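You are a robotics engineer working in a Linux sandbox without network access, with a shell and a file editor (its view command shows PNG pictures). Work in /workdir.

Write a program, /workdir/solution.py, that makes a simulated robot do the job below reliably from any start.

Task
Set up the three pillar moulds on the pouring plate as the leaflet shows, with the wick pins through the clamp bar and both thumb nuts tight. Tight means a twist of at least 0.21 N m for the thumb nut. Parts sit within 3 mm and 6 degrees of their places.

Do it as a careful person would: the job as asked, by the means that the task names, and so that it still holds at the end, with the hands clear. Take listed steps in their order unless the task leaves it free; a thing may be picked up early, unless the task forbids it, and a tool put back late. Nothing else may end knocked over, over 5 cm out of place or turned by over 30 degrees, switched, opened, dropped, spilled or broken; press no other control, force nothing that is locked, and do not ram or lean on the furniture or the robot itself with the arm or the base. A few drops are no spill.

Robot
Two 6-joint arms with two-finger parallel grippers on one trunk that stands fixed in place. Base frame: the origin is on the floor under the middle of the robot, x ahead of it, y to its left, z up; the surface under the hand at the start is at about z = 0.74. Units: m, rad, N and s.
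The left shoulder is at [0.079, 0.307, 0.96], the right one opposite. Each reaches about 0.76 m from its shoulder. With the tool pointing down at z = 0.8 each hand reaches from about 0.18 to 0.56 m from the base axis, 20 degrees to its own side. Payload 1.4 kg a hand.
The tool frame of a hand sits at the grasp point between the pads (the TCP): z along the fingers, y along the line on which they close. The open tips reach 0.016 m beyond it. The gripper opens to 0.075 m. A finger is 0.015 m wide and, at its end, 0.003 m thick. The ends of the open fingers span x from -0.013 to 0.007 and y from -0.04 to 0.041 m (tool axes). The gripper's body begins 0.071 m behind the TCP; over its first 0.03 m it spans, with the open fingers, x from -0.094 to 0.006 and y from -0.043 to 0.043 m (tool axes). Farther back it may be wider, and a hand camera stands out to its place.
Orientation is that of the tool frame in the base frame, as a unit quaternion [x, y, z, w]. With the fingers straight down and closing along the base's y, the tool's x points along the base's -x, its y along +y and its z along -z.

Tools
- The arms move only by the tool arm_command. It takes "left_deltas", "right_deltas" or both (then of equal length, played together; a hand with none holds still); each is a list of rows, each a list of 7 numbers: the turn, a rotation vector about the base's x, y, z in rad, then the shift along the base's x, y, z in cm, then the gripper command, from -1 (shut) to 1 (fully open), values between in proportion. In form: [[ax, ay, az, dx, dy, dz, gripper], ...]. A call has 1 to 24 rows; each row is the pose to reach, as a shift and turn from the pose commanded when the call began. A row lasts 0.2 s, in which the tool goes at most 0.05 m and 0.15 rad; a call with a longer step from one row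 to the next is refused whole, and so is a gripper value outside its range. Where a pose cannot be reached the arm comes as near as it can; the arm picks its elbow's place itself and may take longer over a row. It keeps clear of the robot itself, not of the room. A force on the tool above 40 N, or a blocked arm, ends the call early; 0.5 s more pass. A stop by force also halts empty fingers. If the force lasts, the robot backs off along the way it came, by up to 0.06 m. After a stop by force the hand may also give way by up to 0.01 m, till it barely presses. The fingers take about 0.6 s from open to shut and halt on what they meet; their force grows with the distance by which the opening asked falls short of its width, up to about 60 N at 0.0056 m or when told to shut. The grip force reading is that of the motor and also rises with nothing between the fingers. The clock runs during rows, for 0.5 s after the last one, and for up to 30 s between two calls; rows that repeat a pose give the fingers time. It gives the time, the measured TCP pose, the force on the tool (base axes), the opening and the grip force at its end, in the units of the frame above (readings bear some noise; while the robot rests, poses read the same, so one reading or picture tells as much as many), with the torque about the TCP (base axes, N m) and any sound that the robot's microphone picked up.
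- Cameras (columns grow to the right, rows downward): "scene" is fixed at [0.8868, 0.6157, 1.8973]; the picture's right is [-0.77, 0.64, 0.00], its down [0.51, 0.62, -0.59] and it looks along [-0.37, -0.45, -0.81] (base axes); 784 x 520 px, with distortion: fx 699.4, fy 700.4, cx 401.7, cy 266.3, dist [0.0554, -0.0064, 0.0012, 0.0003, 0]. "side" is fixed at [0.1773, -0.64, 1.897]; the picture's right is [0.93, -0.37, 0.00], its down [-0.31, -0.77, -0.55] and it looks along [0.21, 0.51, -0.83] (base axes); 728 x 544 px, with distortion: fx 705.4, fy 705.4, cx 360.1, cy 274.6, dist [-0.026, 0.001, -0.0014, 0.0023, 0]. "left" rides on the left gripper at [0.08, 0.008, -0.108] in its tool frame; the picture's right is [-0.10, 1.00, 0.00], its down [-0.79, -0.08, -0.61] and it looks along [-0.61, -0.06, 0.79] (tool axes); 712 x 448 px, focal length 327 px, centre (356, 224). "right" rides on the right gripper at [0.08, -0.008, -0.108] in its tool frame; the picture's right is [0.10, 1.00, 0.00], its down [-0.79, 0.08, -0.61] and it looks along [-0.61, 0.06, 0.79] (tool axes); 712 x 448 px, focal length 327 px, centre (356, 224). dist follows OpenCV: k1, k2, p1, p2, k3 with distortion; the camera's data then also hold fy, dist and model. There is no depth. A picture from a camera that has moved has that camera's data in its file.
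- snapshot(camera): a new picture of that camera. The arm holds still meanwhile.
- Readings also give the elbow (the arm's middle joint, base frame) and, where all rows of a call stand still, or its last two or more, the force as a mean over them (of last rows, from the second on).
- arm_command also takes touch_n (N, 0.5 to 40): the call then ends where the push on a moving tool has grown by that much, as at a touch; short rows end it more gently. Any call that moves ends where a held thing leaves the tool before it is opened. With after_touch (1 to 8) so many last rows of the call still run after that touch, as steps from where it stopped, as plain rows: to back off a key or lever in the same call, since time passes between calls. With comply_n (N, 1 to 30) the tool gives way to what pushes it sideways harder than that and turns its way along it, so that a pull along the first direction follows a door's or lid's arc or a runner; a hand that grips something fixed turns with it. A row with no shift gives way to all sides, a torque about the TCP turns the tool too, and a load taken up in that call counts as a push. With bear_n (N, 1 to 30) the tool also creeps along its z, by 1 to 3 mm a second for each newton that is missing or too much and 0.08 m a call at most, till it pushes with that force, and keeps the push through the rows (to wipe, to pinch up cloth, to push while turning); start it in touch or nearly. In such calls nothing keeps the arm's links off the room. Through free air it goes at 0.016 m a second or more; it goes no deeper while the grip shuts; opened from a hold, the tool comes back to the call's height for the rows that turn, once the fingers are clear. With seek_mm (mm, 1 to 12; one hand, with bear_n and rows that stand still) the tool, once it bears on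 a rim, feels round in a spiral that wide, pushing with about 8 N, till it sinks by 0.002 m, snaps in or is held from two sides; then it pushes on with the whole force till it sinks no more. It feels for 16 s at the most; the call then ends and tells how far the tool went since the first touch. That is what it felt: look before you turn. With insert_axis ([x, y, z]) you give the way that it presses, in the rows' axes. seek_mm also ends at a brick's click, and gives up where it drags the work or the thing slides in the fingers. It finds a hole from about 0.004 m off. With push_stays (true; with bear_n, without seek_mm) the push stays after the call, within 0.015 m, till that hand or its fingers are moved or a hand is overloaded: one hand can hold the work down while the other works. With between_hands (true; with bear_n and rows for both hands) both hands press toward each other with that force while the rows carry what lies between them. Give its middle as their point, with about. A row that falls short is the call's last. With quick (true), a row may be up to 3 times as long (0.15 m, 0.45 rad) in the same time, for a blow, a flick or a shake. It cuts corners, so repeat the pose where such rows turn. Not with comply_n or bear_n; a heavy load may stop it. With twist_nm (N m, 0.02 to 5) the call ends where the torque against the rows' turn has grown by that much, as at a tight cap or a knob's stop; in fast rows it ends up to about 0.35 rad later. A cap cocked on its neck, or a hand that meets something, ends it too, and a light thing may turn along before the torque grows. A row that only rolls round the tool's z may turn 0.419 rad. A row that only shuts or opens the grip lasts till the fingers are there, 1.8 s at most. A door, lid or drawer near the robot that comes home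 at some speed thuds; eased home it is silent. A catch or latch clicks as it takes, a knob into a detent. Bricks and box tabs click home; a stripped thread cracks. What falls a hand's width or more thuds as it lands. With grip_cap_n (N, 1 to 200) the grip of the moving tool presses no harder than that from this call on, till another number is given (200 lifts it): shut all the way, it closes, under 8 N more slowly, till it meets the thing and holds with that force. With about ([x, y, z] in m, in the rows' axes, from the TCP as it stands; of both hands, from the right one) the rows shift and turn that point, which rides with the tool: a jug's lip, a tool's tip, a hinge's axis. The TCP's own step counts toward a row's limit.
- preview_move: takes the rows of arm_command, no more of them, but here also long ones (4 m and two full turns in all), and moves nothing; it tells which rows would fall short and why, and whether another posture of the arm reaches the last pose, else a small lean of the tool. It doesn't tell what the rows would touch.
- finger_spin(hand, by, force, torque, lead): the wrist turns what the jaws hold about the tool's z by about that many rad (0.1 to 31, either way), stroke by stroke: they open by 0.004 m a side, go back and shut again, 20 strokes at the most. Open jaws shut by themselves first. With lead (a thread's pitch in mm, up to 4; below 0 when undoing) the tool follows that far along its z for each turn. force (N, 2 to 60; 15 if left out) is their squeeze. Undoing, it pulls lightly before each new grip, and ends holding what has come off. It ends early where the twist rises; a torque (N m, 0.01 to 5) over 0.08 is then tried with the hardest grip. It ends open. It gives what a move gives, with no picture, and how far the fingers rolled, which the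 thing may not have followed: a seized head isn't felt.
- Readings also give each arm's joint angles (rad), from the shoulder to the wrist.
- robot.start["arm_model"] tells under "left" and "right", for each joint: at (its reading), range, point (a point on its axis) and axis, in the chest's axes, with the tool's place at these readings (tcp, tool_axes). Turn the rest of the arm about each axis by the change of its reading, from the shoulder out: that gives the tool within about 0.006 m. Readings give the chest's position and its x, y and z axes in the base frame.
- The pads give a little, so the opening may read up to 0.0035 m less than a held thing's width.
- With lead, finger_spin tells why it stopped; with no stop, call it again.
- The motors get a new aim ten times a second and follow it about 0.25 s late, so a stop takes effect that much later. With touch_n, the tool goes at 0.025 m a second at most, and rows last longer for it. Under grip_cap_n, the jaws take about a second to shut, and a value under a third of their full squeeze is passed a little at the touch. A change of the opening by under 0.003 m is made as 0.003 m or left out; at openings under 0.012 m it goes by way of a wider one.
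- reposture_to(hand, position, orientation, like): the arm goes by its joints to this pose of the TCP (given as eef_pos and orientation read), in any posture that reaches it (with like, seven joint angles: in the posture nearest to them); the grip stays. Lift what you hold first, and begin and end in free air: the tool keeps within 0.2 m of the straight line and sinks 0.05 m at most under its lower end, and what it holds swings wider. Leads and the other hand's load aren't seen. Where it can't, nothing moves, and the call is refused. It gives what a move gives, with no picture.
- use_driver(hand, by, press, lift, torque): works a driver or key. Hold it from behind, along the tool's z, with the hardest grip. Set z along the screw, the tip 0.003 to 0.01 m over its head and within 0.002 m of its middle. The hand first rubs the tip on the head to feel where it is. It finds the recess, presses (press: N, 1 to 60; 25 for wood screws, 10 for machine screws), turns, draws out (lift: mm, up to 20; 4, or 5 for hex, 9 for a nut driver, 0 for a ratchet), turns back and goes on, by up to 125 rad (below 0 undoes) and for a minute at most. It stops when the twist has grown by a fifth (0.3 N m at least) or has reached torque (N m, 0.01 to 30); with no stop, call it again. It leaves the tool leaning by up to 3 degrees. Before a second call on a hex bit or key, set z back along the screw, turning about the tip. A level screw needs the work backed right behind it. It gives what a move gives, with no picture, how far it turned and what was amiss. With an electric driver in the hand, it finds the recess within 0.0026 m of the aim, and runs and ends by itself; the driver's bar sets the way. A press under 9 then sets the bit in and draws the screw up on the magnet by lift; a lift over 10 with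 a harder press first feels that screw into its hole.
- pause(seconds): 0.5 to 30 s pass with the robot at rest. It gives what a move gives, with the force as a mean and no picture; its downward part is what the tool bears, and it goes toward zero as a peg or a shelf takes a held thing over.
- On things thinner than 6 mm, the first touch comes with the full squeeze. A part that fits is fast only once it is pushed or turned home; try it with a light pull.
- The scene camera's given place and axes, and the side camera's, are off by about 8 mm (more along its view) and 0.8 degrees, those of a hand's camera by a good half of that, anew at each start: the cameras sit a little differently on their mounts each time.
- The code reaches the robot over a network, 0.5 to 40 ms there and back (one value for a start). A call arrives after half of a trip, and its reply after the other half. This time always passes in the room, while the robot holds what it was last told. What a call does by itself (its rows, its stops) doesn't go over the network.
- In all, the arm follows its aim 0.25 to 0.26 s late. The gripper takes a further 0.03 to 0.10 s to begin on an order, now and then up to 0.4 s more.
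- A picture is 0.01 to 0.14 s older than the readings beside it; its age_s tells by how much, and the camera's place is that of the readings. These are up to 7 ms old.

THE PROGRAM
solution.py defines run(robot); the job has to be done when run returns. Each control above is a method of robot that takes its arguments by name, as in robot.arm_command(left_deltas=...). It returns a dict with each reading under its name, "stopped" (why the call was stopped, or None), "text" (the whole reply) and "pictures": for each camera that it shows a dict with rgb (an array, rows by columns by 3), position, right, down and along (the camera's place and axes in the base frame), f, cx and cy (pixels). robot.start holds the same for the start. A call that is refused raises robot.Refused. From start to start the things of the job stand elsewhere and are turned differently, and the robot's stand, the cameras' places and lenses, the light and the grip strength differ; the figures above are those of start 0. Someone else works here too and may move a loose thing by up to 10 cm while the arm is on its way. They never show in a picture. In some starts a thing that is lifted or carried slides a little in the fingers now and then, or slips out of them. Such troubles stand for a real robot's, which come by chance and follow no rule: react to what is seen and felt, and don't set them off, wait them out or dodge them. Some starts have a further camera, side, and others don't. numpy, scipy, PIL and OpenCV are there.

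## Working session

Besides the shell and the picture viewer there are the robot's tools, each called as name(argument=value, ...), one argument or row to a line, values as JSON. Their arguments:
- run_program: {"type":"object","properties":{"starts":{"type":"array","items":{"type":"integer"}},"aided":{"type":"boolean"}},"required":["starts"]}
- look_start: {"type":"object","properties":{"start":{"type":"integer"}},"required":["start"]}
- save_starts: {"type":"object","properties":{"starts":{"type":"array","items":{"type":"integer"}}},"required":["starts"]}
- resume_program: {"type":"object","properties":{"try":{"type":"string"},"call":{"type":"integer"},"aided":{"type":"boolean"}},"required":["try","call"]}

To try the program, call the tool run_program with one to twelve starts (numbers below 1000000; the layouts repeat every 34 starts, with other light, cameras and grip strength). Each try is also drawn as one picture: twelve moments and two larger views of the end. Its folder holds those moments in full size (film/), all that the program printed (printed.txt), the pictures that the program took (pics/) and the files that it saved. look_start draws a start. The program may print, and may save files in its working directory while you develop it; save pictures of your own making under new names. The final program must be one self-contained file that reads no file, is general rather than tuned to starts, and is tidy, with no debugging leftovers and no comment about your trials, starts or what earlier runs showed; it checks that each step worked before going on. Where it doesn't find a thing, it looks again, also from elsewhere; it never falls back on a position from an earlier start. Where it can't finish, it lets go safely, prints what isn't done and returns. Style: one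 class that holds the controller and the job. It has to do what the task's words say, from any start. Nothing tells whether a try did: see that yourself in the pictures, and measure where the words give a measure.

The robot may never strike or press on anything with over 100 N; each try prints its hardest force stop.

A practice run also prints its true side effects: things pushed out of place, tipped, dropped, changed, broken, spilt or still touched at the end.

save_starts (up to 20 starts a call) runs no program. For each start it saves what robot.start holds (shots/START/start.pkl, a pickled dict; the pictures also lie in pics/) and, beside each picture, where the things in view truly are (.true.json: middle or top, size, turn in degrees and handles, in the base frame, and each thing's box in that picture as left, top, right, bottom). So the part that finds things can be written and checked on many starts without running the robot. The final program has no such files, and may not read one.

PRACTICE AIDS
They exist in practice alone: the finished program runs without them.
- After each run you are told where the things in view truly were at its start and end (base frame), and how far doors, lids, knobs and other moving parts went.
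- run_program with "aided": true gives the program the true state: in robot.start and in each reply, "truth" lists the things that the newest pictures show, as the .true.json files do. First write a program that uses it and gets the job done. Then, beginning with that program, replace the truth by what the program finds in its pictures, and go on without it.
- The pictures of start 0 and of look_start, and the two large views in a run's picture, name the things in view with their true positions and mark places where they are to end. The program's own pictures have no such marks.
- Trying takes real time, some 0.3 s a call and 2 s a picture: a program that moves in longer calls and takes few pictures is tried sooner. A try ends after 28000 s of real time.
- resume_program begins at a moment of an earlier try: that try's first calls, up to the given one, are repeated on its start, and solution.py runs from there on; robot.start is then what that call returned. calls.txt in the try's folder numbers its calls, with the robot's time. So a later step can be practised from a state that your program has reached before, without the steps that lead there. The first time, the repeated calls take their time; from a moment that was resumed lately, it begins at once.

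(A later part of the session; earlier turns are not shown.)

run_program(
  starts=[138,139,140,141,142,143,144,145,146,147,148,149],
)

```text
start 138: the program ran to its end; ended at 1168 s after 672 calls; force stops 0; side effects: none; picture: runs/060_start138/film.png
truly, at the start (base frame, m): pouring plate middle [0.509, 0.18, 0.822], turned -89.0 degrees; hexagon seal middle [0.447, 0.409, 0.761], turned -89.0 degrees; wick pin middle [0.546, 0.5, 0.805], turned -89.0 degrees; hexagon mould tube middle [0.352, -0.052, 0.793], turned -89.0 degrees; round seal middle [0.347, 0.408, 0.761], turned -89.0 degrees; wick pin middle [0.446, 0.499, 0.805], turned -89.0 degrees; round mould tube middle [0.552, -0.05, 0.793], turned -89.0 degrees; square seal middle [0.547, 0.41, 0.761], turned -89.0 degrees; wick pin middle [0.346, 0.498, 0.805], turned -89.0 degrees; square mould tube middle [0.452, -0.051, 0.793], turned -89.0 degrees; clamp bar middle [0.371, 0.216, 0.757], turned 84.0 degrees; nylon collar middle [0.353, -0.142, 0.755], turned -89.0 degrees; nylon collar middle [0.418, -0.141, 0.755], turned -89.0 degrees; thumb nut middle [0.488, -0.14, 0.758], turned -89.0 degrees; thumb nut middle [0.558, -0.14, 0.758], turned -89.0 degrees; pillar mould work board middle [0.449, 0.179, 0.745], turned -89.0 degrees
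truly, at the end (base frame, m): pouring plate middle [0.509, 0.18, 0.822], turned -90.0 degrees; hexagon seal middle [0.509, 0.258, 0.773], turned -149.0 degrees; wick pin middle [0.509, 0.101, 0.829], turned 170.0 degrees; hexagon mould tube middle [0.508, 0.258, 0.817], turned -90.0 degrees; round seal middle [0.508, 0.18, 0.773], turned -158.0 degrees; wick pin middle [0.508, 0.18, 0.829], turned -135.0 degrees; round mould tube middle [0.508, 0.18, 0.817], turned -70.0 degrees; square seal middle [0.509, 0.101, 0.773], turned -90.0 degrees; wick pin middle [0.508, 0.258, 0.829], turned 133.0 degrees; square mould tube middle [0.509, 0.101, 0.817], turned -90.0 degrees; clamp bar middle [0.509, 0.18, 0.866], turned -90.0 degrees; nylon collar middle [0.509, 0.309, 0.876], turned -33.0 degrees; nylon collar middle [0.51, 0.05, 0.876], turned -69.0 degrees; thumb nut middle [0.508, 0.31, 0.888], turned -39.0 degrees; thumb nut middle [0.51, 0.05, 0.888], turned -55.0 degrees; pillar mould work board middle [0.449, 0.179, 0.745], turned -89.0 degrees

start 139: the program ran to its end; ended at 996 s after 559 calls; force stops 0; side effects: none; picture: runs/060_start139/film.png
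truly, at the start (base frame, m): pouring plate middle [0.417, 0.254, 0.822], turned -92.0 degrees; hexagon seal middle [0.364, 0.485, 0.761], turned -92.0 degrees; wick pin middle [0.467, 0.572, 0.805], turned -92.0 degrees; hexagon mould tube middle [0.249, 0.029, 0.793], turned -92.0 degrees; round seal middle [0.264, 0.489, 0.761], turned -92.0 degrees; wick pin middle [0.367, 0.575, 0.805], turned -92.0 degrees; round mould tube middle [0.449, 0.022, 0.793], turned -92.0 degrees; square seal middle [0.464, 0.482, 0.761], turned -92.0 degrees; wick pin middle [0.267, 0.579, 0.805], turned -92.0 degrees; square mould tube middle [0.349, 0.026, 0.793], turned -92.0 degrees; clamp bar middle [0.267, 0.259, 0.757], turned -92.0 degrees; nylon collar middle [0.246, -0.061, 0.755], turned -92.0 degrees; nylon collar middle [0.311, -0.063, 0.755], turned -92.0 degrees; thumb nut middle [0.381, -0.065, 0.758], turned -92.0 degrees; thumb nut middle [0.451, -0.068, 0.758], turned -92.0 degrees; pillar mould work board middle [0.357, 0.256, 0.745], turned -92.0 degrees
truly, at the end (base frame, m): pouring plate middle [0.416, 0.254, 0.822], turned -92.0 degrees; hexagon seal middle [0.419, 0.332, 0.773], turned -151.0 degrees; wick pin middle [0.413, 0.176, 0.829], turned -87.0 degrees; hexagon mould tube middle [0.419, 0.332, 0.817], turned -92.0 degrees; round seal middle [0.416, 0.255, 0.773], turned -135.0 degrees; wick pin middle [0.416, 0.255, 0.829], turned -132.0 degrees; round mould tube middle [0.416, 0.255, 0.817], turned -62.0 degrees; square seal middle [0.414, 0.177, 0.773], turned -92.0 degrees; wick pin middle [0.419, 0.332, 0.829], turned -171.0 degrees; square mould tube middle [0.414, 0.176, 0.817], turned 177.0 degrees; clamp bar middle [0.417, 0.255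, 0.866], turned -92.0 degrees; nylon collar middle [0.422, 0.383, 0.876], turned 41.0 degrees; nylon collar middle [0.413, 0.124, 0.876], turned -105.0 degrees; thumb nut middle [0.421, 0.384, 0.888], turned -25.0 degrees; thumb nut middle [0.412, 0.124, 0.888], turned -75.0 degrees; pillar mould work board middle [0.357, 0.256, 0.745], turned -92.0 degrees

start 140: the program ran to its end; ended at 1083 s after 616 calls; force stops 0; side effects: none; picture: runs/060_start140/film.png
truly, at the start (base frame, m): pouring plate middle [0.504, 0.202, 0.822], turned -90.0 degrees; hexagon seal middle [0.443, 0.432, 0.761], turned -90.0 degrees; wick pin middle [0.543, 0.522, 0.805], turned -90.0 degrees; hexagon mould tube middle [0.345, -0.028, 0.793], turned -90.0 degrees; round seal middle [0.343, 0.432, 0.761], turned -90.0 degrees; wick pin middle [0.443, 0.522, 0.805], turned -90.0 degrees; round mould tube middle [0.545, -0.028, 0.793], turned -90.0 degrees; square seal middle [0.543, 0.432, 0.761], turned -90.0 degrees; wick pin middle [0.343, 0.522, 0.805], turned -90.0 degrees; square mould tube middle [0.445, -0.028, 0.793], turned -90.0 degrees; clamp bar middle [0.354, 0.202, 0.757], turned -90.0 degrees; nylon collar middle [0.345, -0.118, 0.755], turned -90.0 degrees; nylon collar middle [0.41, -0.118, 0.755], turned -90.0 degrees; thumb nut middle [0.48, -0.118, 0.758], turned -90.0 degrees; thumb nut middle [0.55, -0.118, 0.758], turned -90.0 degrees; pillar mould work board middle [0.444, 0.202, 0.745], turned -90.0 degrees
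truly, at the end (base frame, m): pouring plate middle [0.504, 0.202, 0.822], turned -90.0 degrees; hexagon seal middle [0.504, 0.28, 0.773], turned -151.0 degrees; wick pin middle [0.504, 0.124, 0.829], turned -152.0 degrees; hexagon mould tube middle [0.504, 0.28, 0.817], turned -91.0 degrees; round seal middle [0.504, 0.202, 0.773], turned -65.0 degrees; wick pin middle [0.504, 0.203, 0.829], turned -146.0 degrees; round mould tube middle [0.504, 0.203, 0.817], turned -69.0 degrees; square seal middle [0.504, 0.124, 0.773], turned -90.0 degrees; wick pin middle [0.504, 0.28, 0.829], turned 152.0 degrees; square mould tube middle [0.504, 0.124, 0.817], turned -91.0 degrees; clamp bar middle [0.504, 0.202, 0.866], turned 90.0 degrees; nylon collar middle [0.504, 0.331, 0.876], turned -44.0 degrees; nylon collar middle [0.504, 0.072, 0.876], turned -65.0 degrees; thumb nut middle [0.504, 0.332, 0.888], turned -108.0 degrees; thumb nut middle [0.504, 0.072, 0.888], turned -35.0 degrees; pillar mould work board middle [0.444, 0.202, 0.745], turned -90.0 degrees

start 141: the program ran to its end; ended at 1056 s after 609 calls; force stops 0; side effects: none; picture: runs/060_start141/film.png
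truly, at the start (base frame, m): pouring plate middle [0.56, 0.182, 0.822], turned -91.0 degrees; hexagon seal middle [0.503, 0.413, 0.761], turned -91.0 degrees; wick pin middle [0.604, 0.502, 0.805], turned -91.0 degrees; hexagon mould tube middle [0.397, -0.045, 0.793], turned -91.0 degrees; round seal middle [0.403, 0.415, 0.761], turned -91.0 degrees; wick pin middle [0.504, 0.503, 0.805], turned -91.0 degrees; round mould tube middle [0.597, -0.048, 0.793], turned -91.0 degrees; square seal middle [0.603, 0.412, 0.761], turned -91.0 degrees; wick pin middle [0.404, 0.505, 0.805], turned -91.0 degrees; square mould tube middle [0.497, -0.047, 0.793], turned -91.0 degrees; clamp bar middle [0.41, 0.184, 0.757], turned -91.0 degrees; nylon collar middle [0.395, -0.135, 0.755], turned -91.0 degrees; nylon collar middle [0.46, -0.136, 0.755], turned -91.0 degrees; thumb nut middle [0.53, -0.137, 0.758], turned -91.0 degrees; thumb nut middle [0.6, -0.138, 0.758], turned -91.0 degrees; pillar mould work board middle [0.5, 0.183, 0.745], turned -91.0 degrees
truly, at the end (base frame, m): pouring plate middle [0.518, 0.183, 0.822], turned -91.0 degrees; hexagon seal middle [0.52, 0.261, 0.773], turned -90.0 degrees; wick pin middle [0.516, 0.105, 0.829], turned -134.0 degrees; hexagon mould tube middle [0.519, 0.261, 0.817], turned -91.0 degrees; round seal middle [0.518, 0.183, 0.773], turned -66.0 degrees; wick pin middle [0.518, 0.184, 0.829], turned -125.0 degrees; round mould tube middle [0.517, 0.184, 0.817], turned -76.0 degrees; square seal middle [0.517, 0.105, 0.773], turned -91.0 degrees; wick pin middle [0.52, 0.261, 0.829], turned 133.0 degrees; square mould tube middle [0.517, 0.105, 0.817], turned -91.0 degrees; clamp bar middle [0.518, 0.183, 0.866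], turned 89.0 degrees; nylon collar middle [0.521, 0.312, 0.876], turned -33.0 degrees; nylon collar middle [0.517, 0.052, 0.876], turned -72.0 degrees; thumb nut middle [0.52, 0.313, 0.888], turned -54.0 degrees; thumb nut middle [0.517, 0.053, 0.888], turned -54.0 degrees

start 142: the program ran to its end; ended at 1118 s after 658 calls; force stops 0; side effects: none; picture: runs/060_start142/film.png
truly, at the start (base frame, m): pouring plate middle [0.55, 0.145, 0.822], turned -92.0 degrees; hexagon seal middle [0.497, 0.377, 0.761], turned -92.0 degrees; wick pin middle [0.6, 0.464, 0.805], turned -92.0 degrees; hexagon mould tube middle [0.384, -0.08, 0.793], turned -92.0 degrees; round seal middle [0.397, 0.38, 0.761], turned -92.0 degrees; wick pin middle [0.5, 0.467, 0.805], turned -92.0 degrees; round mould tube middle [0.584, -0.086, 0.793], turned -92.0 degrees; square seal middle [0.597, 0.374, 0.761], turned -92.0 degrees; wick pin middle [0.4, 0.47, 0.805], turned -92.0 degrees; square mould tube middle [0.484, -0.083, 0.793], turned -92.0 degrees; clamp bar middle [0.418, 0.151, 0.757], turned -103.0 degrees; nylon collar middle [0.381, -0.17, 0.755], turned -92.0 degrees; nylon collar middle [0.446, -0.172, 0.755], turned -92.0 degrees; thumb nut middle [0.516, -0.174, 0.758], turned -92.0 degrees; thumb nut middle [0.586, -0.176, 0.758], turned -92.0 degrees; pillar mould work board middle [0.49, 0.147, 0.745], turned -92.0 degrees
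truly, at the end (base frame, m): pouring plate middle [0.511, 0.147, 0.822], turned -92.0 degrees; hexagon seal middle [0.513, 0.225, 0.773], turned -152.0 degrees; wick pin middle [0.508, 0.068, 0.829], turned -146.0 degrees; hexagon mould tube middle [0.514, 0.225, 0.817], turned -92.0 degrees; round seal middle [0.51, 0.147, 0.773], turned -45.0 degrees; wick pin middle [0.51, 0.147, 0.829], turned -144.0 degrees; round mould tube middle [0.51, 0.147, 0.817], turned -97.0 degrees; square seal middle [0.508, 0.068, 0.773], turned -92.0 degrees; wick pin middle [0.514, 0.225, 0.829], turned 142.0 degrees; square mould tube middle [0.508, 0.068, 0.817], turned -92.0 degrees; clamp bar middle [0.511, 0.147, 0.866], turned -92.0 degrees; nylon collar middle [0.516, 0.276, 0.876], turned -32.0 degrees; nylon collar middle [0.507, 0.017, 0.876], turned -77.0 degrees; thumb nut middle [0.515, 0.277, 0.888], turned -48.0 degrees; thumb nut middle [0.507, 0.017, 0.888], turned -49.0 degrees

start 143: the program ran to its end; ended at 1080 s after 579 calls; force stops 0; side effects: none; picture: runs/060_start143/film.png
truly, at the start (base frame, m): pouring plate middle [0.458, 0.067, 0.822], turned -91.0 degrees; hexagon seal middle [0.401, 0.298, 0.761], turned -91.0 degrees; wick pin middle [0.503, 0.387, 0.805], turned -91.0 degrees; hexagon mould tube middle [0.295, -0.16, 0.793], turned -91.0 degrees; round seal middle [0.301, 0.299, 0.761], turned -91.0 degrees; wick pin middle [0.403, 0.388, 0.805], turned -91.0 degrees; round mould tube middle [0.495, -0.163, 0.793], turned -91.0 degrees; square seal middle [0.501, 0.297, 0.761], turned -91.0 degrees; wick pin middle [0.303, 0.389, 0.805], turned -91.0 degrees; square mould tube middle [0.395, -0.162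, 0.793], turned -91.0 degrees; clamp bar middle [0.308, 0.069, 0.757], turned -91.0 degrees; nylon collar middle [0.294, -0.25, 0.755], turned -91.0 degrees; nylon collar middle [0.359, -0.251, 0.755], turned -91.0 degrees; thumb nut middle [0.429, -0.252, 0.758], turned -91.0 degrees; thumb nut middle [0.499, -0.253, 0.758], turned -91.0 degrees; lavender pane middle [0.553, 0.57, 0.807], turned -90.0 degrees
truly, at the end (base frame, m): pouring plate middle [0.459, 0.068, 0.822], turned -91.0 degrees; hexagon seal middle [0.46, 0.146, 0.773], turned -150.0 degrees; wick pin middle [0.457, -0.011, 0.829], turned -146.0 degrees; hexagon mould tube middle [0.46, 0.146, 0.817], turned -91.0 degrees; round seal middle [0.458, 0.068, 0.773], turned 174.0 degrees; wick pin middle [0.458, 0.068, 0.829], turned -140.0 degrees; round mould tube middle [0.459, 0.068, 0.817], turned -88.0 degrees; square seal middle [0.457, -0.01, 0.773], turned -92.0 degrees; wick pin middle [0.46, 0.147, 0.829], turned 138.0 degrees; square mould tube middle [0.457, -0.01, 0.817], turned -92.0 degrees; clamp bar middle [0.459, 0.068, 0.866], turned -91.0 degrees; nylon collar middle [0.462, 0.197, 0.876], turned -31.0 degrees; nylon collar middle [0.456, -0.062, 0.876], turned -69.0 degrees; thumb nut middle [0.461, 0.198, 0.888], turned -60.0 degrees; thumb nut middle [0.456, -0.062, 0.888], turned -46.0 degrees; lavender pane middle [0.553, 0.57, 0.807], turned -90.0 degrees

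start 144: the program ran to its end; ended at 1055 s after 615 calls; force stops 0; side effects: none; picture: runs/060_start144/film.png
truly, at the start (base frame, m): pouring plate middle [0.507, 0.189, 0.822], turned -91.0 degrees; hexagon seal middle [0.451, 0.42, 0.761], turned -91.0 degrees; wick pin middle [0.553, 0.508, 0.805], turned -91.0 degrees; hexagon mould tube middle [0.342, -0.038, 0.793], turned -91.0 degrees; round seal middle [0.351, 0.422, 0.761], turned -91.0 degrees; wick pin middle [0.453, 0.51, 0.805], turned -91.0 degrees; round mould tube middle [0.542, -0.042, 0.793], turned -91.0 degrees; square seal middle [0.551, 0.418, 0.761], turned -91.0 degrees; wick pin middle [0.353, 0.512, 0.805], turned -91.0 degrees; square mould tube middle [0.442, -0.04, 0.793], turned -91.0 degrees; clamp bar middle [0.352, 0.224, 0.757], turned -100.0 degrees; nylon collar middle [0.34, -0.128, 0.755], turned -91.0 degrees; nylon collar middle [0.405, -0.129, 0.755], turned -91.0 degrees; thumb nut middle [0.475, -0.13, 0.758], turned -91.0 degrees; thumb nut middle [0.545, -0.132, 0.758], turned -91.0 degrees; pillar mould work board middle [0.447, 0.19, 0.745], turned -91.0 degrees
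truly, at the end (base frame, m): pouring plate middle [0.506, 0.189, 0.822], turned -91.0 degrees; hexagon seal middle [0.508, 0.267, 0.773], turned -151.0 degrees; wick pin middle [0.504, 0.112, 0.829], turned -145.0 degrees; hexagon mould tube middle [0.508, 0.267, 0.817], turned -92.0 degrees; round seal middle [0.506, 0.19, 0.773], turned -66.0 degrees; wick pin middle [0.506, 0.19, 0.829], turned -145.0 degrees; round mould tube middle [0.505, 0.19, 0.817], turned -68.0 degrees; square seal middle [0.505, 0.111, 0.773], turned -92.0 degrees; wick pin middle [0.508, 0.267, 0.829], turned 152.0 degrees; square mould tube middle [0.505, 0.111, 0.817], turned -92.0 degrees; clamp bar middle [0.506, 0.189, 0.866], turned 89.0 degrees; nylon collar middle [0.51, 0.319, 0.876], turned -24.0 degrees; nylon collar middle [0.503, 0.059, 0.876], turned -75.0 degrees; thumb nut middle [0.509, 0.319, 0.888], turned -95.0 degrees; thumb nut middle [0.503, 0.059, 0.888], turned -36.0 degrees; pillar mould work board middle [0.447, 0.19, 0.745], turned -91.0 degrees

start 145: the program ran to its end; ended at 1253 s after 736 calls; force stops 0; side effects: none; picture: runs/060_start145/film.png
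truly, at the start (base frame, m): pouring plate middle [0.456, 0.097, 0.822], turned -88.0 degrees; hexagon seal middle [0.388, 0.325, 0.761], turned -88.0 degrees; wick pin middle [0.485, 0.418, 0.805], turned -88.0 degrees; hexagon mould tube middle [0.303, -0.138, 0.793], turned -88.0 degrees; round seal middle [0.288, 0.322, 0.761], turned -88.0 degrees; wick pin middle [0.385, 0.415, 0.805], turned -88.0 degrees; round mould tube middle [0.503, -0.132, 0.793], turned -88.0 degrees; square seal middle [0.488, 0.328, 0.761], turned -88.0 degrees; wick pin middle [0.286, 0.412, 0.805], turned -88.0 degrees; square mould tube middle [0.403, -0.135, 0.793], turned -88.0 degrees; clamp bar middle [0.306, 0.092, 0.757], turned -88.0 degrees; nylon collar middle [0.306, -0.228, 0.755], turned -88.0 degrees; nylon collar middle [0.371, -0.226, 0.755], turned -88.0 degrees; thumb nut middle [0.441, -0.224, 0.758], turned -88.0 degrees; thumb nut middle [0.511, -0.221, 0.758], turned -88.0 degrees; lavender pane middle [0.553, 0.62, 0.807], turned -90.0 degrees
truly, at the end (base frame, m): pouring plate middle [0.456, 0.097, 0.822], turned -88.0 degrees; hexagon seal middle [0.453, 0.175, 0.773], turned -149.0 degrees; hexagon mould tube middle [0.454, 0.175, 0.817], turned -29.0 degrees; round seal middle [0.455, 0.097, 0.773], turned -169.0 degrees; wick pin middle [0.455, 0.098, 0.829], turned -137.0 degrees; round mould tube middle [0.455, 0.097, 0.817], turned -63.0 degrees; square seal middle [0.458, 0.019, 0.773], turned -89.0 degrees; wick pin middle [0.453, 0.176, 0.829], turned 156.0 degrees; square mould tube middle [0.458, 0.019, 0.817], turned 1.0 degrees; clamp bar middle [0.456, 0.098, 0.866], turned -89.0 degrees; nylon collar middle [0.453, 0.228, 0.876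], turned -102.0 degrees; nylon collar middle [0.46, -0.032, 0.876], turned -75.0 degrees; thumb nut middle [0.452, 0.227, 0.888], turned -49.0 degrees; thumb nut middle [0.459, -0.033, 0.888], turned -101.0 degrees; lavender pane middle [0.553, 0.62, 0.807], turned -90.0 degrees

start 146: the program ran to its end; ended at 1117 s after 674 calls; force stops 0; side effects: none; picture: runs/060_start146/film.png
truly, at the start (base frame, m): pouring plate middle [0.557, 0.148, 0.822], turned -93.0 degrees; hexagon seal middle [0.508, 0.381, 0.761], turned -93.0 degrees; wick pin middle [0.612, 0.466, 0.805], turned -93.0 degrees; hexagon mould tube middle [0.386, -0.074, 0.793], turned -93.0 degrees; round seal middle [0.408, 0.385, 0.761], turned -93.0 degrees; wick pin middle [0.512, 0.471, 0.805], turned -93.0 degrees; round mould tube middle [0.586, -0.084, 0.793], turned -93.0 degrees; square seal middle [0.608, 0.376, 0.761], turned -93.0 degrees; wick pin middle [0.412, 0.475, 0.805], turned -93.0 degrees; square mould tube middle [0.486, -0.079, 0.793], turned -93.0 degrees; clamp bar middle [0.407, 0.155, 0.757], turned -93.0 degrees; nylon collar middle [0.382, -0.164, 0.755], turned -93.0 degrees; nylon collar middle [0.446, -0.167, 0.755], turned -93.0 degrees; thumb nut middle [0.516, -0.17, 0.758], turned -93.0 degrees; thumb nut middle [0.586, -0.174, 0.758], turned -93.0 degrees; pillar mould work board middle [0.497, 0.151, 0.745], turned -93.0 degrees
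truly, at the end (base frame, m): pouring plate middle [0.497, 0.151, 0.822], turned -92.0 degrees; hexagon seal middle [0.5, 0.228, 0.773], turned -92.0 degrees; wick pin middle [0.494, 0.073, 0.829], turned -136.0 degrees; hexagon mould tube middle [0.5, 0.228, 0.817], turned -33.0 degrees; round seal middle [0.498, 0.151, 0.773], turned -44.0 degrees; wick pin middle [0.497, 0.151, 0.829], turned -125.0 degrees; round mould tube middle [0.498, 0.151, 0.817], turned -81.0 degrees; square seal middle [0.495, 0.073, 0.773], turned -92.0 degrees; wick pin middle [0.5, 0.229, 0.829], turned -157.0 degrees; square mould tube middle [0.495, 0.073, 0.817], turned -91.0 degrees; clamp bar middle [0.498, 0.151, 0.866], turned -92.0 degrees; nylon collar middle [0.502, 0.281, 0.876], turned -43.0 degrees; nylon collar middle [0.493, 0.021, 0.876], turned -80.0 degrees; thumb nut middle [0.502, 0.28, 0.888], turned -31.0 degrees; thumb nut middle [0.493, 0.021, 0.888], turned -98.0 degrees

start 147: the program ran to its end; ended at 1035 s after 569 calls; force stops 0; side effects: none; picture: runs/060_start147/film.png
truly, at the start (base frame, m): pouring plate middle [0.413, 0.242, 0.822], turned -92.0 degrees; hexagon seal middle [0.361, 0.473, 0.761], turned -92.0 degrees; wick pin middle [0.464, 0.56, 0.805], turned -92.0 degrees; hexagon mould tube middle [0.245, 0.017, 0.793], turned -92.0 degrees; round seal middle [0.261, 0.477, 0.761], turned -92.0 degrees; wick pin middle [0.364, 0.563, 0.805], turned -92.0 degrees; round mould tube middle [0.445, 0.01, 0.793], turned -92.0 degrees; square seal middle [0.461, 0.47, 0.761], turned -92.0 degrees; wick pin middle [0.264, 0.567, 0.805], turned -92.0 degrees; square mould tube middle [0.345, 0.014, 0.793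], turned -92.0 degrees; clamp bar middle [0.263, 0.247, 0.757], turned -92.0 degrees; nylon collar middle [0.242, -0.073, 0.755], turned -92.0 degrees; nylon collar middle [0.307, -0.075, 0.755], turned -92.0 degrees; thumb nut middle [0.377, -0.077, 0.758], turned -92.0 degrees; thumb nut middle [0.447, -0.08, 0.758], turned -92.0 degrees; pillar mould work board middle [0.353, 0.244, 0.745], turned -92.0 degrees
truly, at the end (base frame, m): pouring plate middle [0.412, 0.242, 0.822], turned -92.0 degrees; hexagon seal middle [0.415, 0.32, 0.773], turned -152.0 degrees; wick pin middle [0.41, 0.164, 0.829], turned -87.0 degrees; hexagon mould tube middle [0.415, 0.32, 0.817], turned -93.0 degrees; round seal middle [0.412, 0.242, 0.773], turned -97.0 degrees; wick pin middle [0.412, 0.241, 0.829], turned -148.0 degrees; round mould tube middle [0.411, 0.242, 0.817], turned -72.0 degrees; square seal middle [0.41, 0.164, 0.773], turned -92.0 degrees; wick pin middle [0.415, 0.32, 0.829], turned -177.0 degrees; square mould tube middle [0.41, 0.164, 0.817], turned -93.0 degrees; clamp bar middle [0.413, 0.243, 0.866], turned -92.0 degrees; nylon collar middle [0.418, 0.371, 0.876], turned 57.0 degrees; nylon collar middle [0.407, 0.112, 0.876], turned -58.0 degrees; thumb nut middle [0.417, 0.372, 0.888], turned -61.0 degrees; thumb nut middle [0.408, 0.112, 0.888], turned -63.0 degrees; pillar mould work board middle [0.353, 0.244, 0.745], turned -92.0 degrees

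start 148: the program ran to its end; ended at 1088 s after 599 calls; force stops 0; side effects: none; picture: runs/060_start148/film.png
truly, at the start (base frame, m): pouring plate middle [0.41, 0.125, 0.822], turned -91.0 degrees; hexagon seal middle [0.354, 0.356, 0.761], turned -91.0 degrees; wick pin middle [0.456, 0.444, 0.805], turned -91.0 degrees; hexagon mould tube middle [0.246, -0.102, 0.793], turned -91.0 degrees; round seal middle [0.254, 0.358, 0.761], turned -91.0 degrees; wick pin middle [0.356, 0.446, 0.805], turned -91.0 degrees; round mould tube middle [0.446, -0.106, 0.793], turned -91.0 degrees; square seal middle [0.454, 0.354, 0.761], turned -91.0 degrees; wick pin middle [0.256, 0.448, 0.805], turned -91.0 degrees; square mould tube middle [0.346, -0.104, 0.793], turned -91.0 degrees; clamp bar middle [0.307, 0.1, 0.757], turned 92.0 degrees; nylon collar middle [0.245, -0.192, 0.755], turned -91.0 degrees; nylon collar middle [0.31, -0.194, 0.755], turned -91.0 degrees; thumb nut middle [0.38, -0.195, 0.758], turned -91.0 degrees; thumb nut middle [0.45, -0.196, 0.758], turned -91.0 degrees; lavender pane middle [0.503, 0.62, 0.807], turned -90.0 degrees
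truly, at the end (base frame, m): pouring plate middle [0.41, 0.125, 0.822], turned -91.0 degrees; hexagon seal middle [0.411, 0.203, 0.773], turned -151.0 degrees; wick pin middle [0.408, 0.047, 0.829], turned -114.0 degrees; hexagon mould tube middle [0.412, 0.203, 0.817], turned -91.0 degrees; round seal middle [0.409, 0.125, 0.773], turned -179.0 degrees; wick pin middle [0.409, 0.125, 0.829], turned -162.0 degrees; round mould tube middle [0.408, 0.125, 0.817], turned -71.0 degrees; square seal middle [0.408, 0.048, 0.773], turned -92.0 degrees; wick pin middle [0.411, 0.204, 0.829], turned -157.0 degrees; square mould tube middle [0.408, 0.048, 0.817], turned -92.0 degrees; clamp bar middle [0.41, 0.126, 0.866], turned 89.0 degrees; nylon collar middle [0.413, 0.255, 0.876], turned -132.0 degrees; nylon collar middle [0.407, -0.004, 0.876], turned -70.0 degrees; thumb nut middle [0.412, 0.255, 0.888], turned -82.0 degrees; thumb nut middle [0.407, -0.005, 0.888], turned -33.0 degrees; lavender pane middle [0.503, 0.62, 0.807], turned -90.0 degrees

start 149: the program ran to its end; ended at 1072 s after 613 calls; force stops 0; side effects: none; picture: runs/060_start149/film.png
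truly, at the start (base frame, m): pouring plate middle [0.408, 0.23, 0.822], turned -90.0 degrees; hexagon seal middle [0.348, 0.46, 0.761], turned -90.0 degrees; wick pin middle [0.448, 0.55, 0.805], turned -90.0 degrees; hexagon mould tube middle [0.248, 0.0, 0.793], turned -90.0 degrees; round seal middle [0.248, 0.46, 0.761], turned -90.0 degrees; wick pin middle [0.348, 0.55, 0.805], turned -90.0 degrees; round mould tube middle [0.448, 0.0, 0.793], turned -90.0 degrees; square seal middle [0.448, 0.46, 0.761], turned -90.0 degrees; wick pin middle [0.248, 0.55, 0.805], turned -90.0 degrees; square mould tube middle [0.348, 0.0, 0.793], turned -90.0 degrees; clamp bar middle [0.258, 0.23, 0.757], turned -90.0 degrees; nylon collar middle [0.248, -0.09, 0.755], turned -90.0 degrees; nylon collar middle [0.313, -0.09, 0.755], turned -90.0 degrees; thumb nut middle [0.383, -0.09, 0.758], turned -90.0 degrees; thumb nut middle [0.453, -0.09, 0.758], turned -90.0 degrees; pillar mould work board middle [0.348, 0.23, 0.745], turned -90.0 degrees
truly, at the end (base frame, m): pouring plate middle [0.408, 0.23, 0.822], turned -90.0 degrees; hexagon seal middle [0.408, 0.309, 0.773], turned -150.0 degrees; hexagon mould tube middle [0.408, 0.309, 0.817], turned -91.0 degrees; round seal middle [0.408, 0.23, 0.773], turned -96.0 degrees; wick pin middle [0.407, 0.23, 0.829], turned -151.0 degrees; round mould tube middle [0.407, 0.23, 0.817], turned -69.0 degrees; square seal middle [0.408, 0.152, 0.773], turned -90.0 degrees; wick pin middle [0.409, 0.308, 0.829], turned -164.0 degrees; square mould tube middle [0.407, 0.152, 0.817], turned -91.0 degrees; clamp bar middle [0.408, 0.23, 0.866], turned -90.0 degrees; nylon collar middle [0.408, 0.1, 0.876], turned -130.0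 degrees; nylon collar middle [0.409, 0.36, 0.876], turned -2.0 degrees; thumb nut middle [0.408, 0.36, 0.888], turned -39.0 degrees; thumb nut middle [0.408, 0.1, 0.888], turned -49.0 degrees; pillar mould work board middle [0.348, 0.23, 0.745], turned -90.0 degrees; lavender pane middle [0.503, 0.72, 0.807], turned -90.0 degrees
```

```bash
cd /workdir; for s in $(seq 138 149); do echo "== $s: $(cat runs/060_start$s/printed.txt 2>/dev/null | head -5)"; done; ls runs/060_start145 runs/060_start145/film; ls runs/060_start145/pics | tail -8; tail -5 runs/060_start145/calls.txt | cut -c1-300
```

```text
== 138: 
== 139: 
== 140: 
== 141: 
== 142: 
== 143: 
== 144: 
== 145: 
== 146: 
== 147: 
== 148: 
== 149: 
runs/060_start145:
calls.txt
film
film.png
pics
printed.txt
solution.py

runs/060_start145/film:
00_0s.png
01_56s.png
02_100s.png
03_145s.png
04_214s.png
05_303s.png
06_422s.png
07_587s.png
08_805s.png
09_952s.png
10_1112s.png
11_1253s.png
770_right.json
770_right.png
777_right.json
777_right.png
782_left.json
782_left.png
791_left.json
791_left.png
732 1245.6 s arm_command
733 1246.8 s arm_command
734 1248.7 s arm_command
735 1248.7 s snapshot
736 1253.2 s arm_command
```

View /workdir/runs/060_start145/film.png

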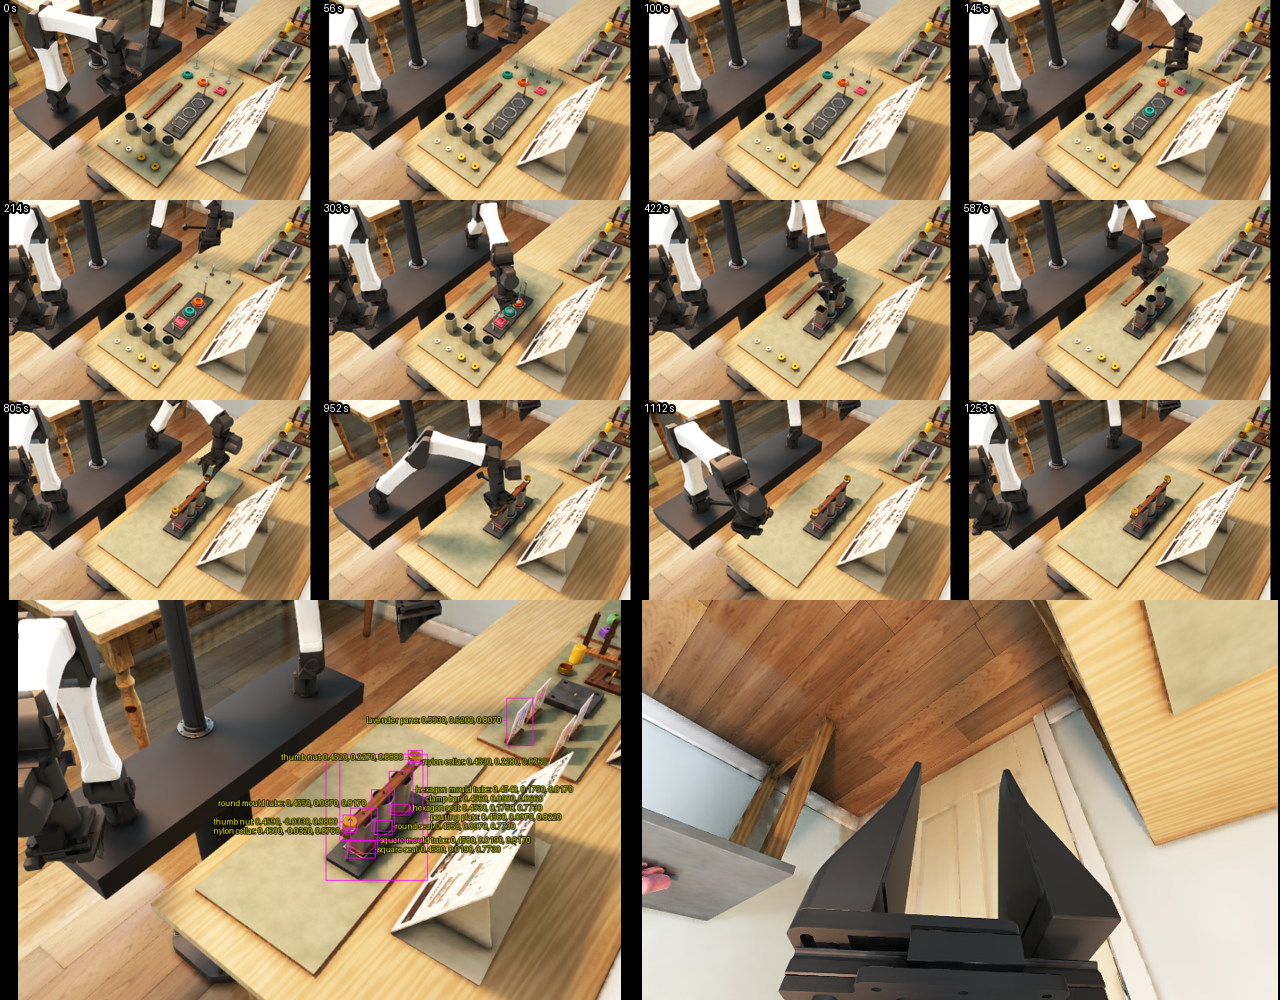

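View /workdir/runs/060_start149/film.png

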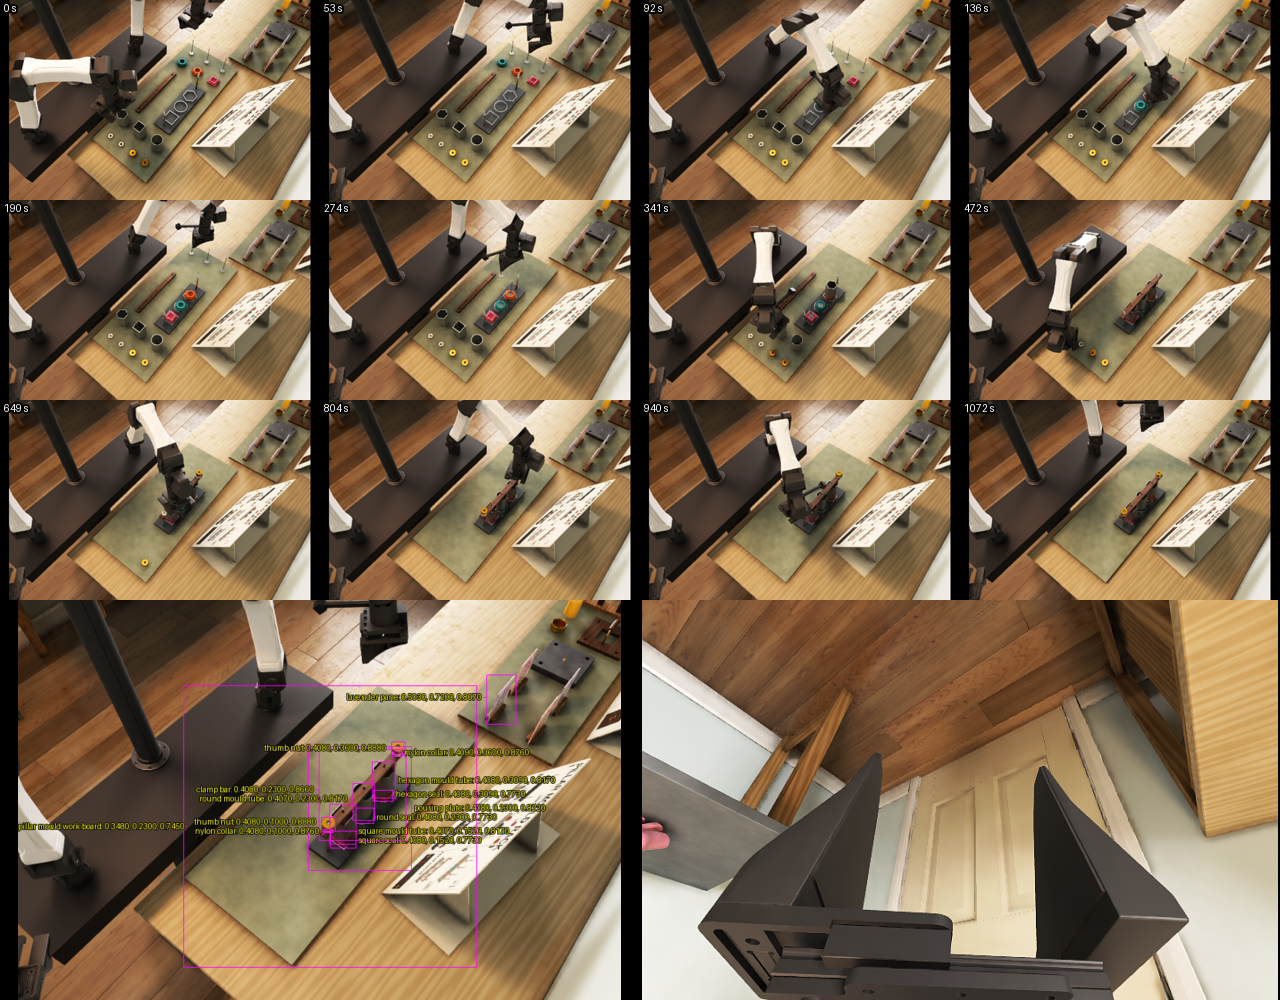

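```bash
cd /workdir && ls runs/060_start145/pics | head -50; ls runs/060_start145/pics | wc -l; ls runs/060_start149/pics | tail -30
```

```text
000_left.json
000_left.png
000_right.json
000_right.png
000_scene.json
000_scene.png
000_side.json
000_side.png
004_left.json
004_left.png
007_left.json
007_left.png
009_left.json
009_left.png
012_left.json
012_left.png
015_left.json
015_left.png
017_left.json
017_left.png
020_left.json
020_left.png
022_left.json
022_left.png
025_left.json
025_left.png
028_left.json
028_left.png
031_left.json
031_left.png
036_right.json
036_right.png
039_right.json
039_right.png
042_right.json
042_right.png
046_left.json
046_left.png
049_left.json
049_left.png
059_left.json
059_left.png
061_left.json
061_left.png
069_left.json
069_left.png
074_left.json
074_left.png
078_left.json
078_left.png
326
586_left.json
586_left.png
592_left.json
592_left.png
597_left.json
597_left.png
602_left.json
602_left.png
607_left.json
607_left.png
612_left.json
612_left.png
618_left.json
618_left.png
624_left.json
624_left.png
627_left.json
627_left.png
634_left.json
634_left.png
648_left.json
648_left.png
652_left.json
652_left.png
659_left.json
659_left.png
661_left.json
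661_left.png
667_left.json
667_left.png
```

```bash
cd /workdir && cat > dev/ends.py <<'E'
import sys, glob, cv2, numpy as np
out=[]
for d in sys.argv[2:]:
    f=sorted(glob.glob(f'runs/{d}/pics/*.png'))[-6:]
    ims=[cv2.imread(x) for x in (f[1],f[3])]
    for im,x in zip(ims,(f[1],f[3])): cv2.putText(im,x[5:],(5,20),0,.6,(0,0,255),2)
    out.append(np.hstack([cv2.resize(i,(712,448)) for i in ims]))
cv2.imwrite(sys.argv[1],np.vstack(out))
E
python3 dev/ends.py v/ends.png 060_start145 060_start149
```

```text
(no output)
```

View /workdir/v/ends.png

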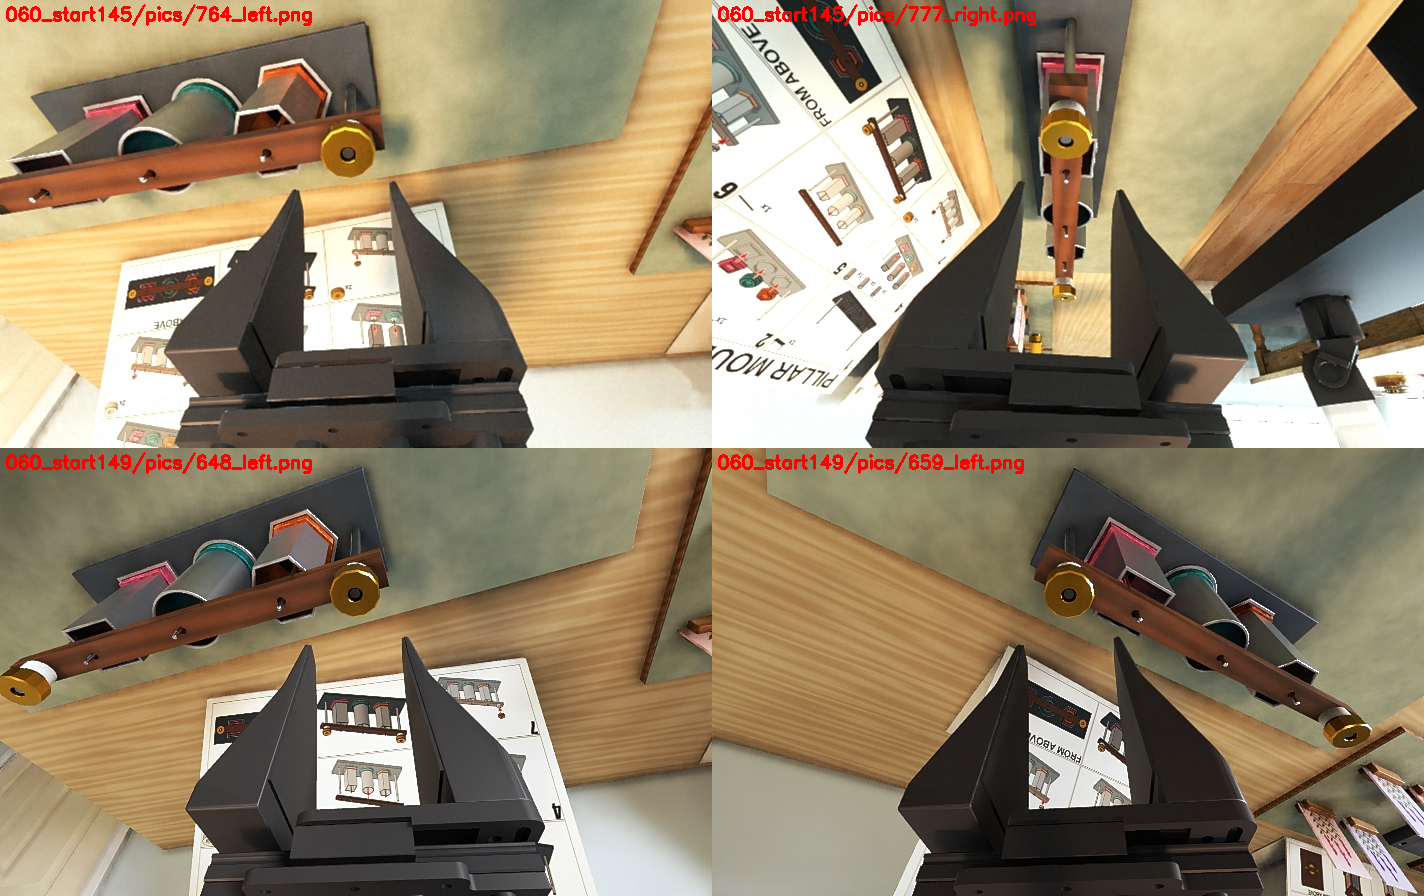

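```bash
cd /workdir && sed -n 120,216p src/z_dev.py; grep -n -i "felt\|twist\|stroke" runs/059_start126/log.txt | tail -30 | cut -c1-220
```

```text
    def start(cls, robot):
        if robot.start.get('time_s', 0) == 0 and 'arm_model' in robot.start:
            m = cls(robot)
            m.stage = 0
            return m
        return cls.load(open('/workdir/dev/resume.txt').read().strip(), robot)

    def settle(self, arm, T, points, *a):
        n = self.calls
        ok = super().settle(arm, T, points, *a)
        if not ok or self.calls - n > 3:
            print('  settle', ok, self.calls - n, (put(self.where(arm.tool), points) - put(T, points)).round(1).tolist(), 'sag', (1000 * arm.sag).round(), 'fr', (1000 * arm.friction).round())
        return ok

    def jaws(self, arm, opening, **k):
        super().jaws(arm, opening, **k)
        if k:
            print('  jaws', round(arm.opening, 1), self.reply[arm.hand + '_finger_force'])

    def approach(self, thing, plan):
        if plan.cost < np.inf:
            print(' grasp', thing.name, round(plan.cost, 1), plan.arm.hand, round(np.arctan2(plan.link[0, 2], -plan.link[2, 2]) / DEG))
        super().approach(thing, plan)

    def draw_plate(self):
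        self.chatty = True
        try:
            super().draw_plate()
        finally:
            self.chatty = False
            self.compare()

    def glide(self, arm, T, **k):
        done = super().glide(arm, T, **k)
        if getattr(self, 'chatty', 0) and 'wrench' in k:
            print('   pull', k['wrench'][:3].round(), gap(self.where(arm.tool), T)[:3].round(1), (gap(self.where(arm.tool), T)[3:] / DEG).round(1), self.reply[arm.hand + '_ft_force'])
        return done

    def short_of(self, thing, seat):
        off = super().short_of(thing, seat)
        print('    off', off[:3].round(1), (off[3:] / DEG).round(1), [self.reply[h + '_ft_force'] for h in HANDS if self.arms[h].load is thing])
        return off

    def release(self, arm, *a):
        thing = arm.load
        try:
            super().release(arm, *a)
        finally:
            self.compare([thing])

    def twist_felt(self, arm, nut):
        tq = super().twist_felt(arm, nut)
        print(f'    twist {tq:.2f} yaw {heading(self.where(arm.tool)) / DEG:.0f} h {nut.T[2, 3] - CLAMPED:.1f}', self.reply[arm.hand + '_ft_force'], round(arm.opening, 1),
              [(x['centre'][2], x.get('yaw')) for x in self.now if x['name'][-3:] == 'nut'])
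        return tq

    def swing(self, point):
        s = super().swing(point)
        print(' swing', s.arm.hand, round(s.value, 1), (s.yaws[[0, -1]] / DEG).round(), round(np.arccos(-s.link[2, 2]) / DEG))
        return s

    def attempt(self, step):
        def logged():
            try:
                return step()
            except Exception as e:
                print(' TROUBLE', self.calls, self.reply['time_s'], repr(e))
                say('TROUBLE', self.calls, str(e)[:60])
                open('truth.txt', 'a').write(f"{self.calls} {[(NM(x['name']), x['centre'], x.get('tilt')) for x in self.now]}\n")
                self.dump(f'tr_{self.calls}.pkl')
                raise
        return super().attempt(logged)

    def advance(self):
        print('STEP', len(self.done), self.steps()[0][0])
        self.stage = len(self.done)
        super().advance()

    def confirm(self, finds):
        print('  fallen', [(f.name, round(float(f.merit), 2), put(inv(self.site) @ f.W, self.kit[f.name].middle)[0].round().tolist(), round(np.arccos(f.W[2, 2]) / DEG)) for f in sorted(finds, key=lambda f: -f.merit)[:4]], round(time.process_time()))
        super().confirm(finds)

    def shows(self, thing):
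        ok = super().shows(thing)
        print('  confirmed' if ok else '  refuted', thing.name, round(np.arccos(self.where(thing)[2, 2]) / DEG))
        self.compare([thing])
        return ok

    def go(self, last=99):
        while self.steps() and len(self.done) <= last:
            trouble = self.attempt(self.advance)
            if trouble:
                print('FAILED', self.steps()[0][0], trouble)
                say('FAILED', self.steps()[0][0], trouble)
                break
            self.save(len(self.done))
        print('let go', self.attempt(self.let_go), self.reply['time_s'])
347:    twist 0.03 yaw 103 h 3.8 [-2.5, 1.1, 0.9] 28.4 [(0.889, 13.0), (0.892, 14.0)]
350:    twist 0.05 yaw 103 h 3.6 [-0.9, 1.5, 0.4] 28.4 [(0.889, 13.0), (0.892, -76.0)]
353:    twist 0.04 yaw 103 h 3.3 [-3.6, 0.9, -0.5] 28.4 [(0.889, 13.0), (0.892, -166.0)]
356:    twist 0.10 yaw 103 h 2.9 [-4.4, 1.7, -0.3] 28.4 [(0.889, 13.0), (0.891, 104.0)]
359:    twist 0.05 yaw 103 h 2.6 [-1.3, 0.8, -0.7] 28.4 [(0.889, 13.0), (0.891, 14.0)]
362:    twist 0.04 yaw 103 h 2.3 [-1.9, 0.0, 0.1] 28.4 [(0.889, 13.0), (0.891, -76.0)]
365:    twist 0.03 yaw 103 h 2.0 [0.8, -1.0, 0.7] 28.4 [(0.889, 13.0), (0.89, -166.0)]
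368:    twist 0.03 yaw 103 h 1.6 [-0.3, -0.4, 0.4] 28.4 [(0.889, 13.0), (0.89, 104.0)]
371:    twist 0.05 yaw 103 h 1.4 [-1.2, 0.1, 0.1] 28.4 [(0.889, 13.0), (0.89, 14.0)]
374:    twist 0.04 yaw 103 h 1.0 [0.2, -0.4, 0.5] 28.4 [(0.889, 13.0), (0.889, -76.0)]
377:    twist 0.04 yaw 103 h 0.7 [-0.3, -0.4, -0.1] 28.4 [(0.889, 13.0), (0.889, -167.0)]
380:    twist 0.06 yaw 103 h 0.4 [-2.0, 0.9, 0.2] 28.4 [(0.889, 13.0), (0.889, 103.0)]
384:    twist -0.06 yaw 117 h 0.1 [1.3, -1.1, 1.6] 28.4 [(0.889, 13.0), (0.888, 13.0)]
385:    twist 0.14 yaw 114 h 0.1 [-2.1, 1.5, -0.3] 28.4 [(0.889, 13.0), (0.888, 13.0)]
386:    twist 0.13 yaw 111 h 0.1 [-2.0, 0.7, -0.3] 28.4 [(0.889, 13.0), (0.888, 13.0)]
387:    twist 0.12 yaw 107 h 0.1 [-1.1, 0.5, 0.3] 28.4 [(0.889, 13.0), (0.888, 13.0)]
388:    twist 0.14 yaw 104 h 0.1 [-1.2, 0.2, -0.1] 28.4 [(0.889, 13.0), (0.888, 13.0)]
391:    twist 0.11 yaw -169 h -0.2 [-0.2, 0.3, 0.3] 28.4 [(0.889, 13.0), (0.888, -75.0)]
393:    twist -0.04 yaw -174 h -0.2 [-1.1, -0.3, -0.7] 28.4 [(0.889, 13.0), (0.888, -75.0)]
394:    twist 0.17 yaw -175 h -0.2 [2.7, -2.0, 0.3] 28.4 [(0.889, 13.0), (0.888, -75.0)]
403:    twist -0.08 yaw -112 h 0.8 [-1.3, -0.3, 2.7] 28.4 [(0.889, 13.0), (0.888, -84.0)]
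404:    twist 0.23 yaw -114 h 0.8 [-1.2, -0.3, -1.5] 28.4 [(0.889, 13.0), (0.888, -84.0)]
405:    twist 0.14 yaw -118 h 0.8 [1.7, -1.4, 2.4] 28.4 [(0.889, 13.0), (0.888, -84.0)]
406:    twist 0.25 yaw -122 h 0.8 [-0.5, -0.1, -0.6] 28.4 [(0.889, 13.0), (0.888, -84.0)]
407:    twist 0.29 yaw -126 h 0.8 [-0.6, -0.7, -2.7] 28.4 [(0.889, 13.0), (0.888, -84.0)]
408:    twist 0.29 yaw -130 h 0.8 [0.0, -0.6, -2.5] 28.4 [(0.889, 13.0), (0.888, -84.0)]
409:    twist 0.35 yaw -133 h 0.8 [0.8, -1.7, -0.4] 28.4 [(0.889, 13.0), (0.888, -84.0)]
417:    twist 0.57 yaw -154 h -0.1 [4.0, -4.7, 0.5] 28.7 [(0.889, -11.0), (0.888, -84.0)]
424:    twist 0.29 yaw -109 h 0.6 [2.3, 0.3, -1.7] 28.4 [(0.889, -11.0), (0.888, -84.0)]
425:    twist 0.47 yaw -113 h 0.6 [-3.9, -0.2, -3.5] 28.4 [(0.889, -11.0), (0.888, -84.0)]
```

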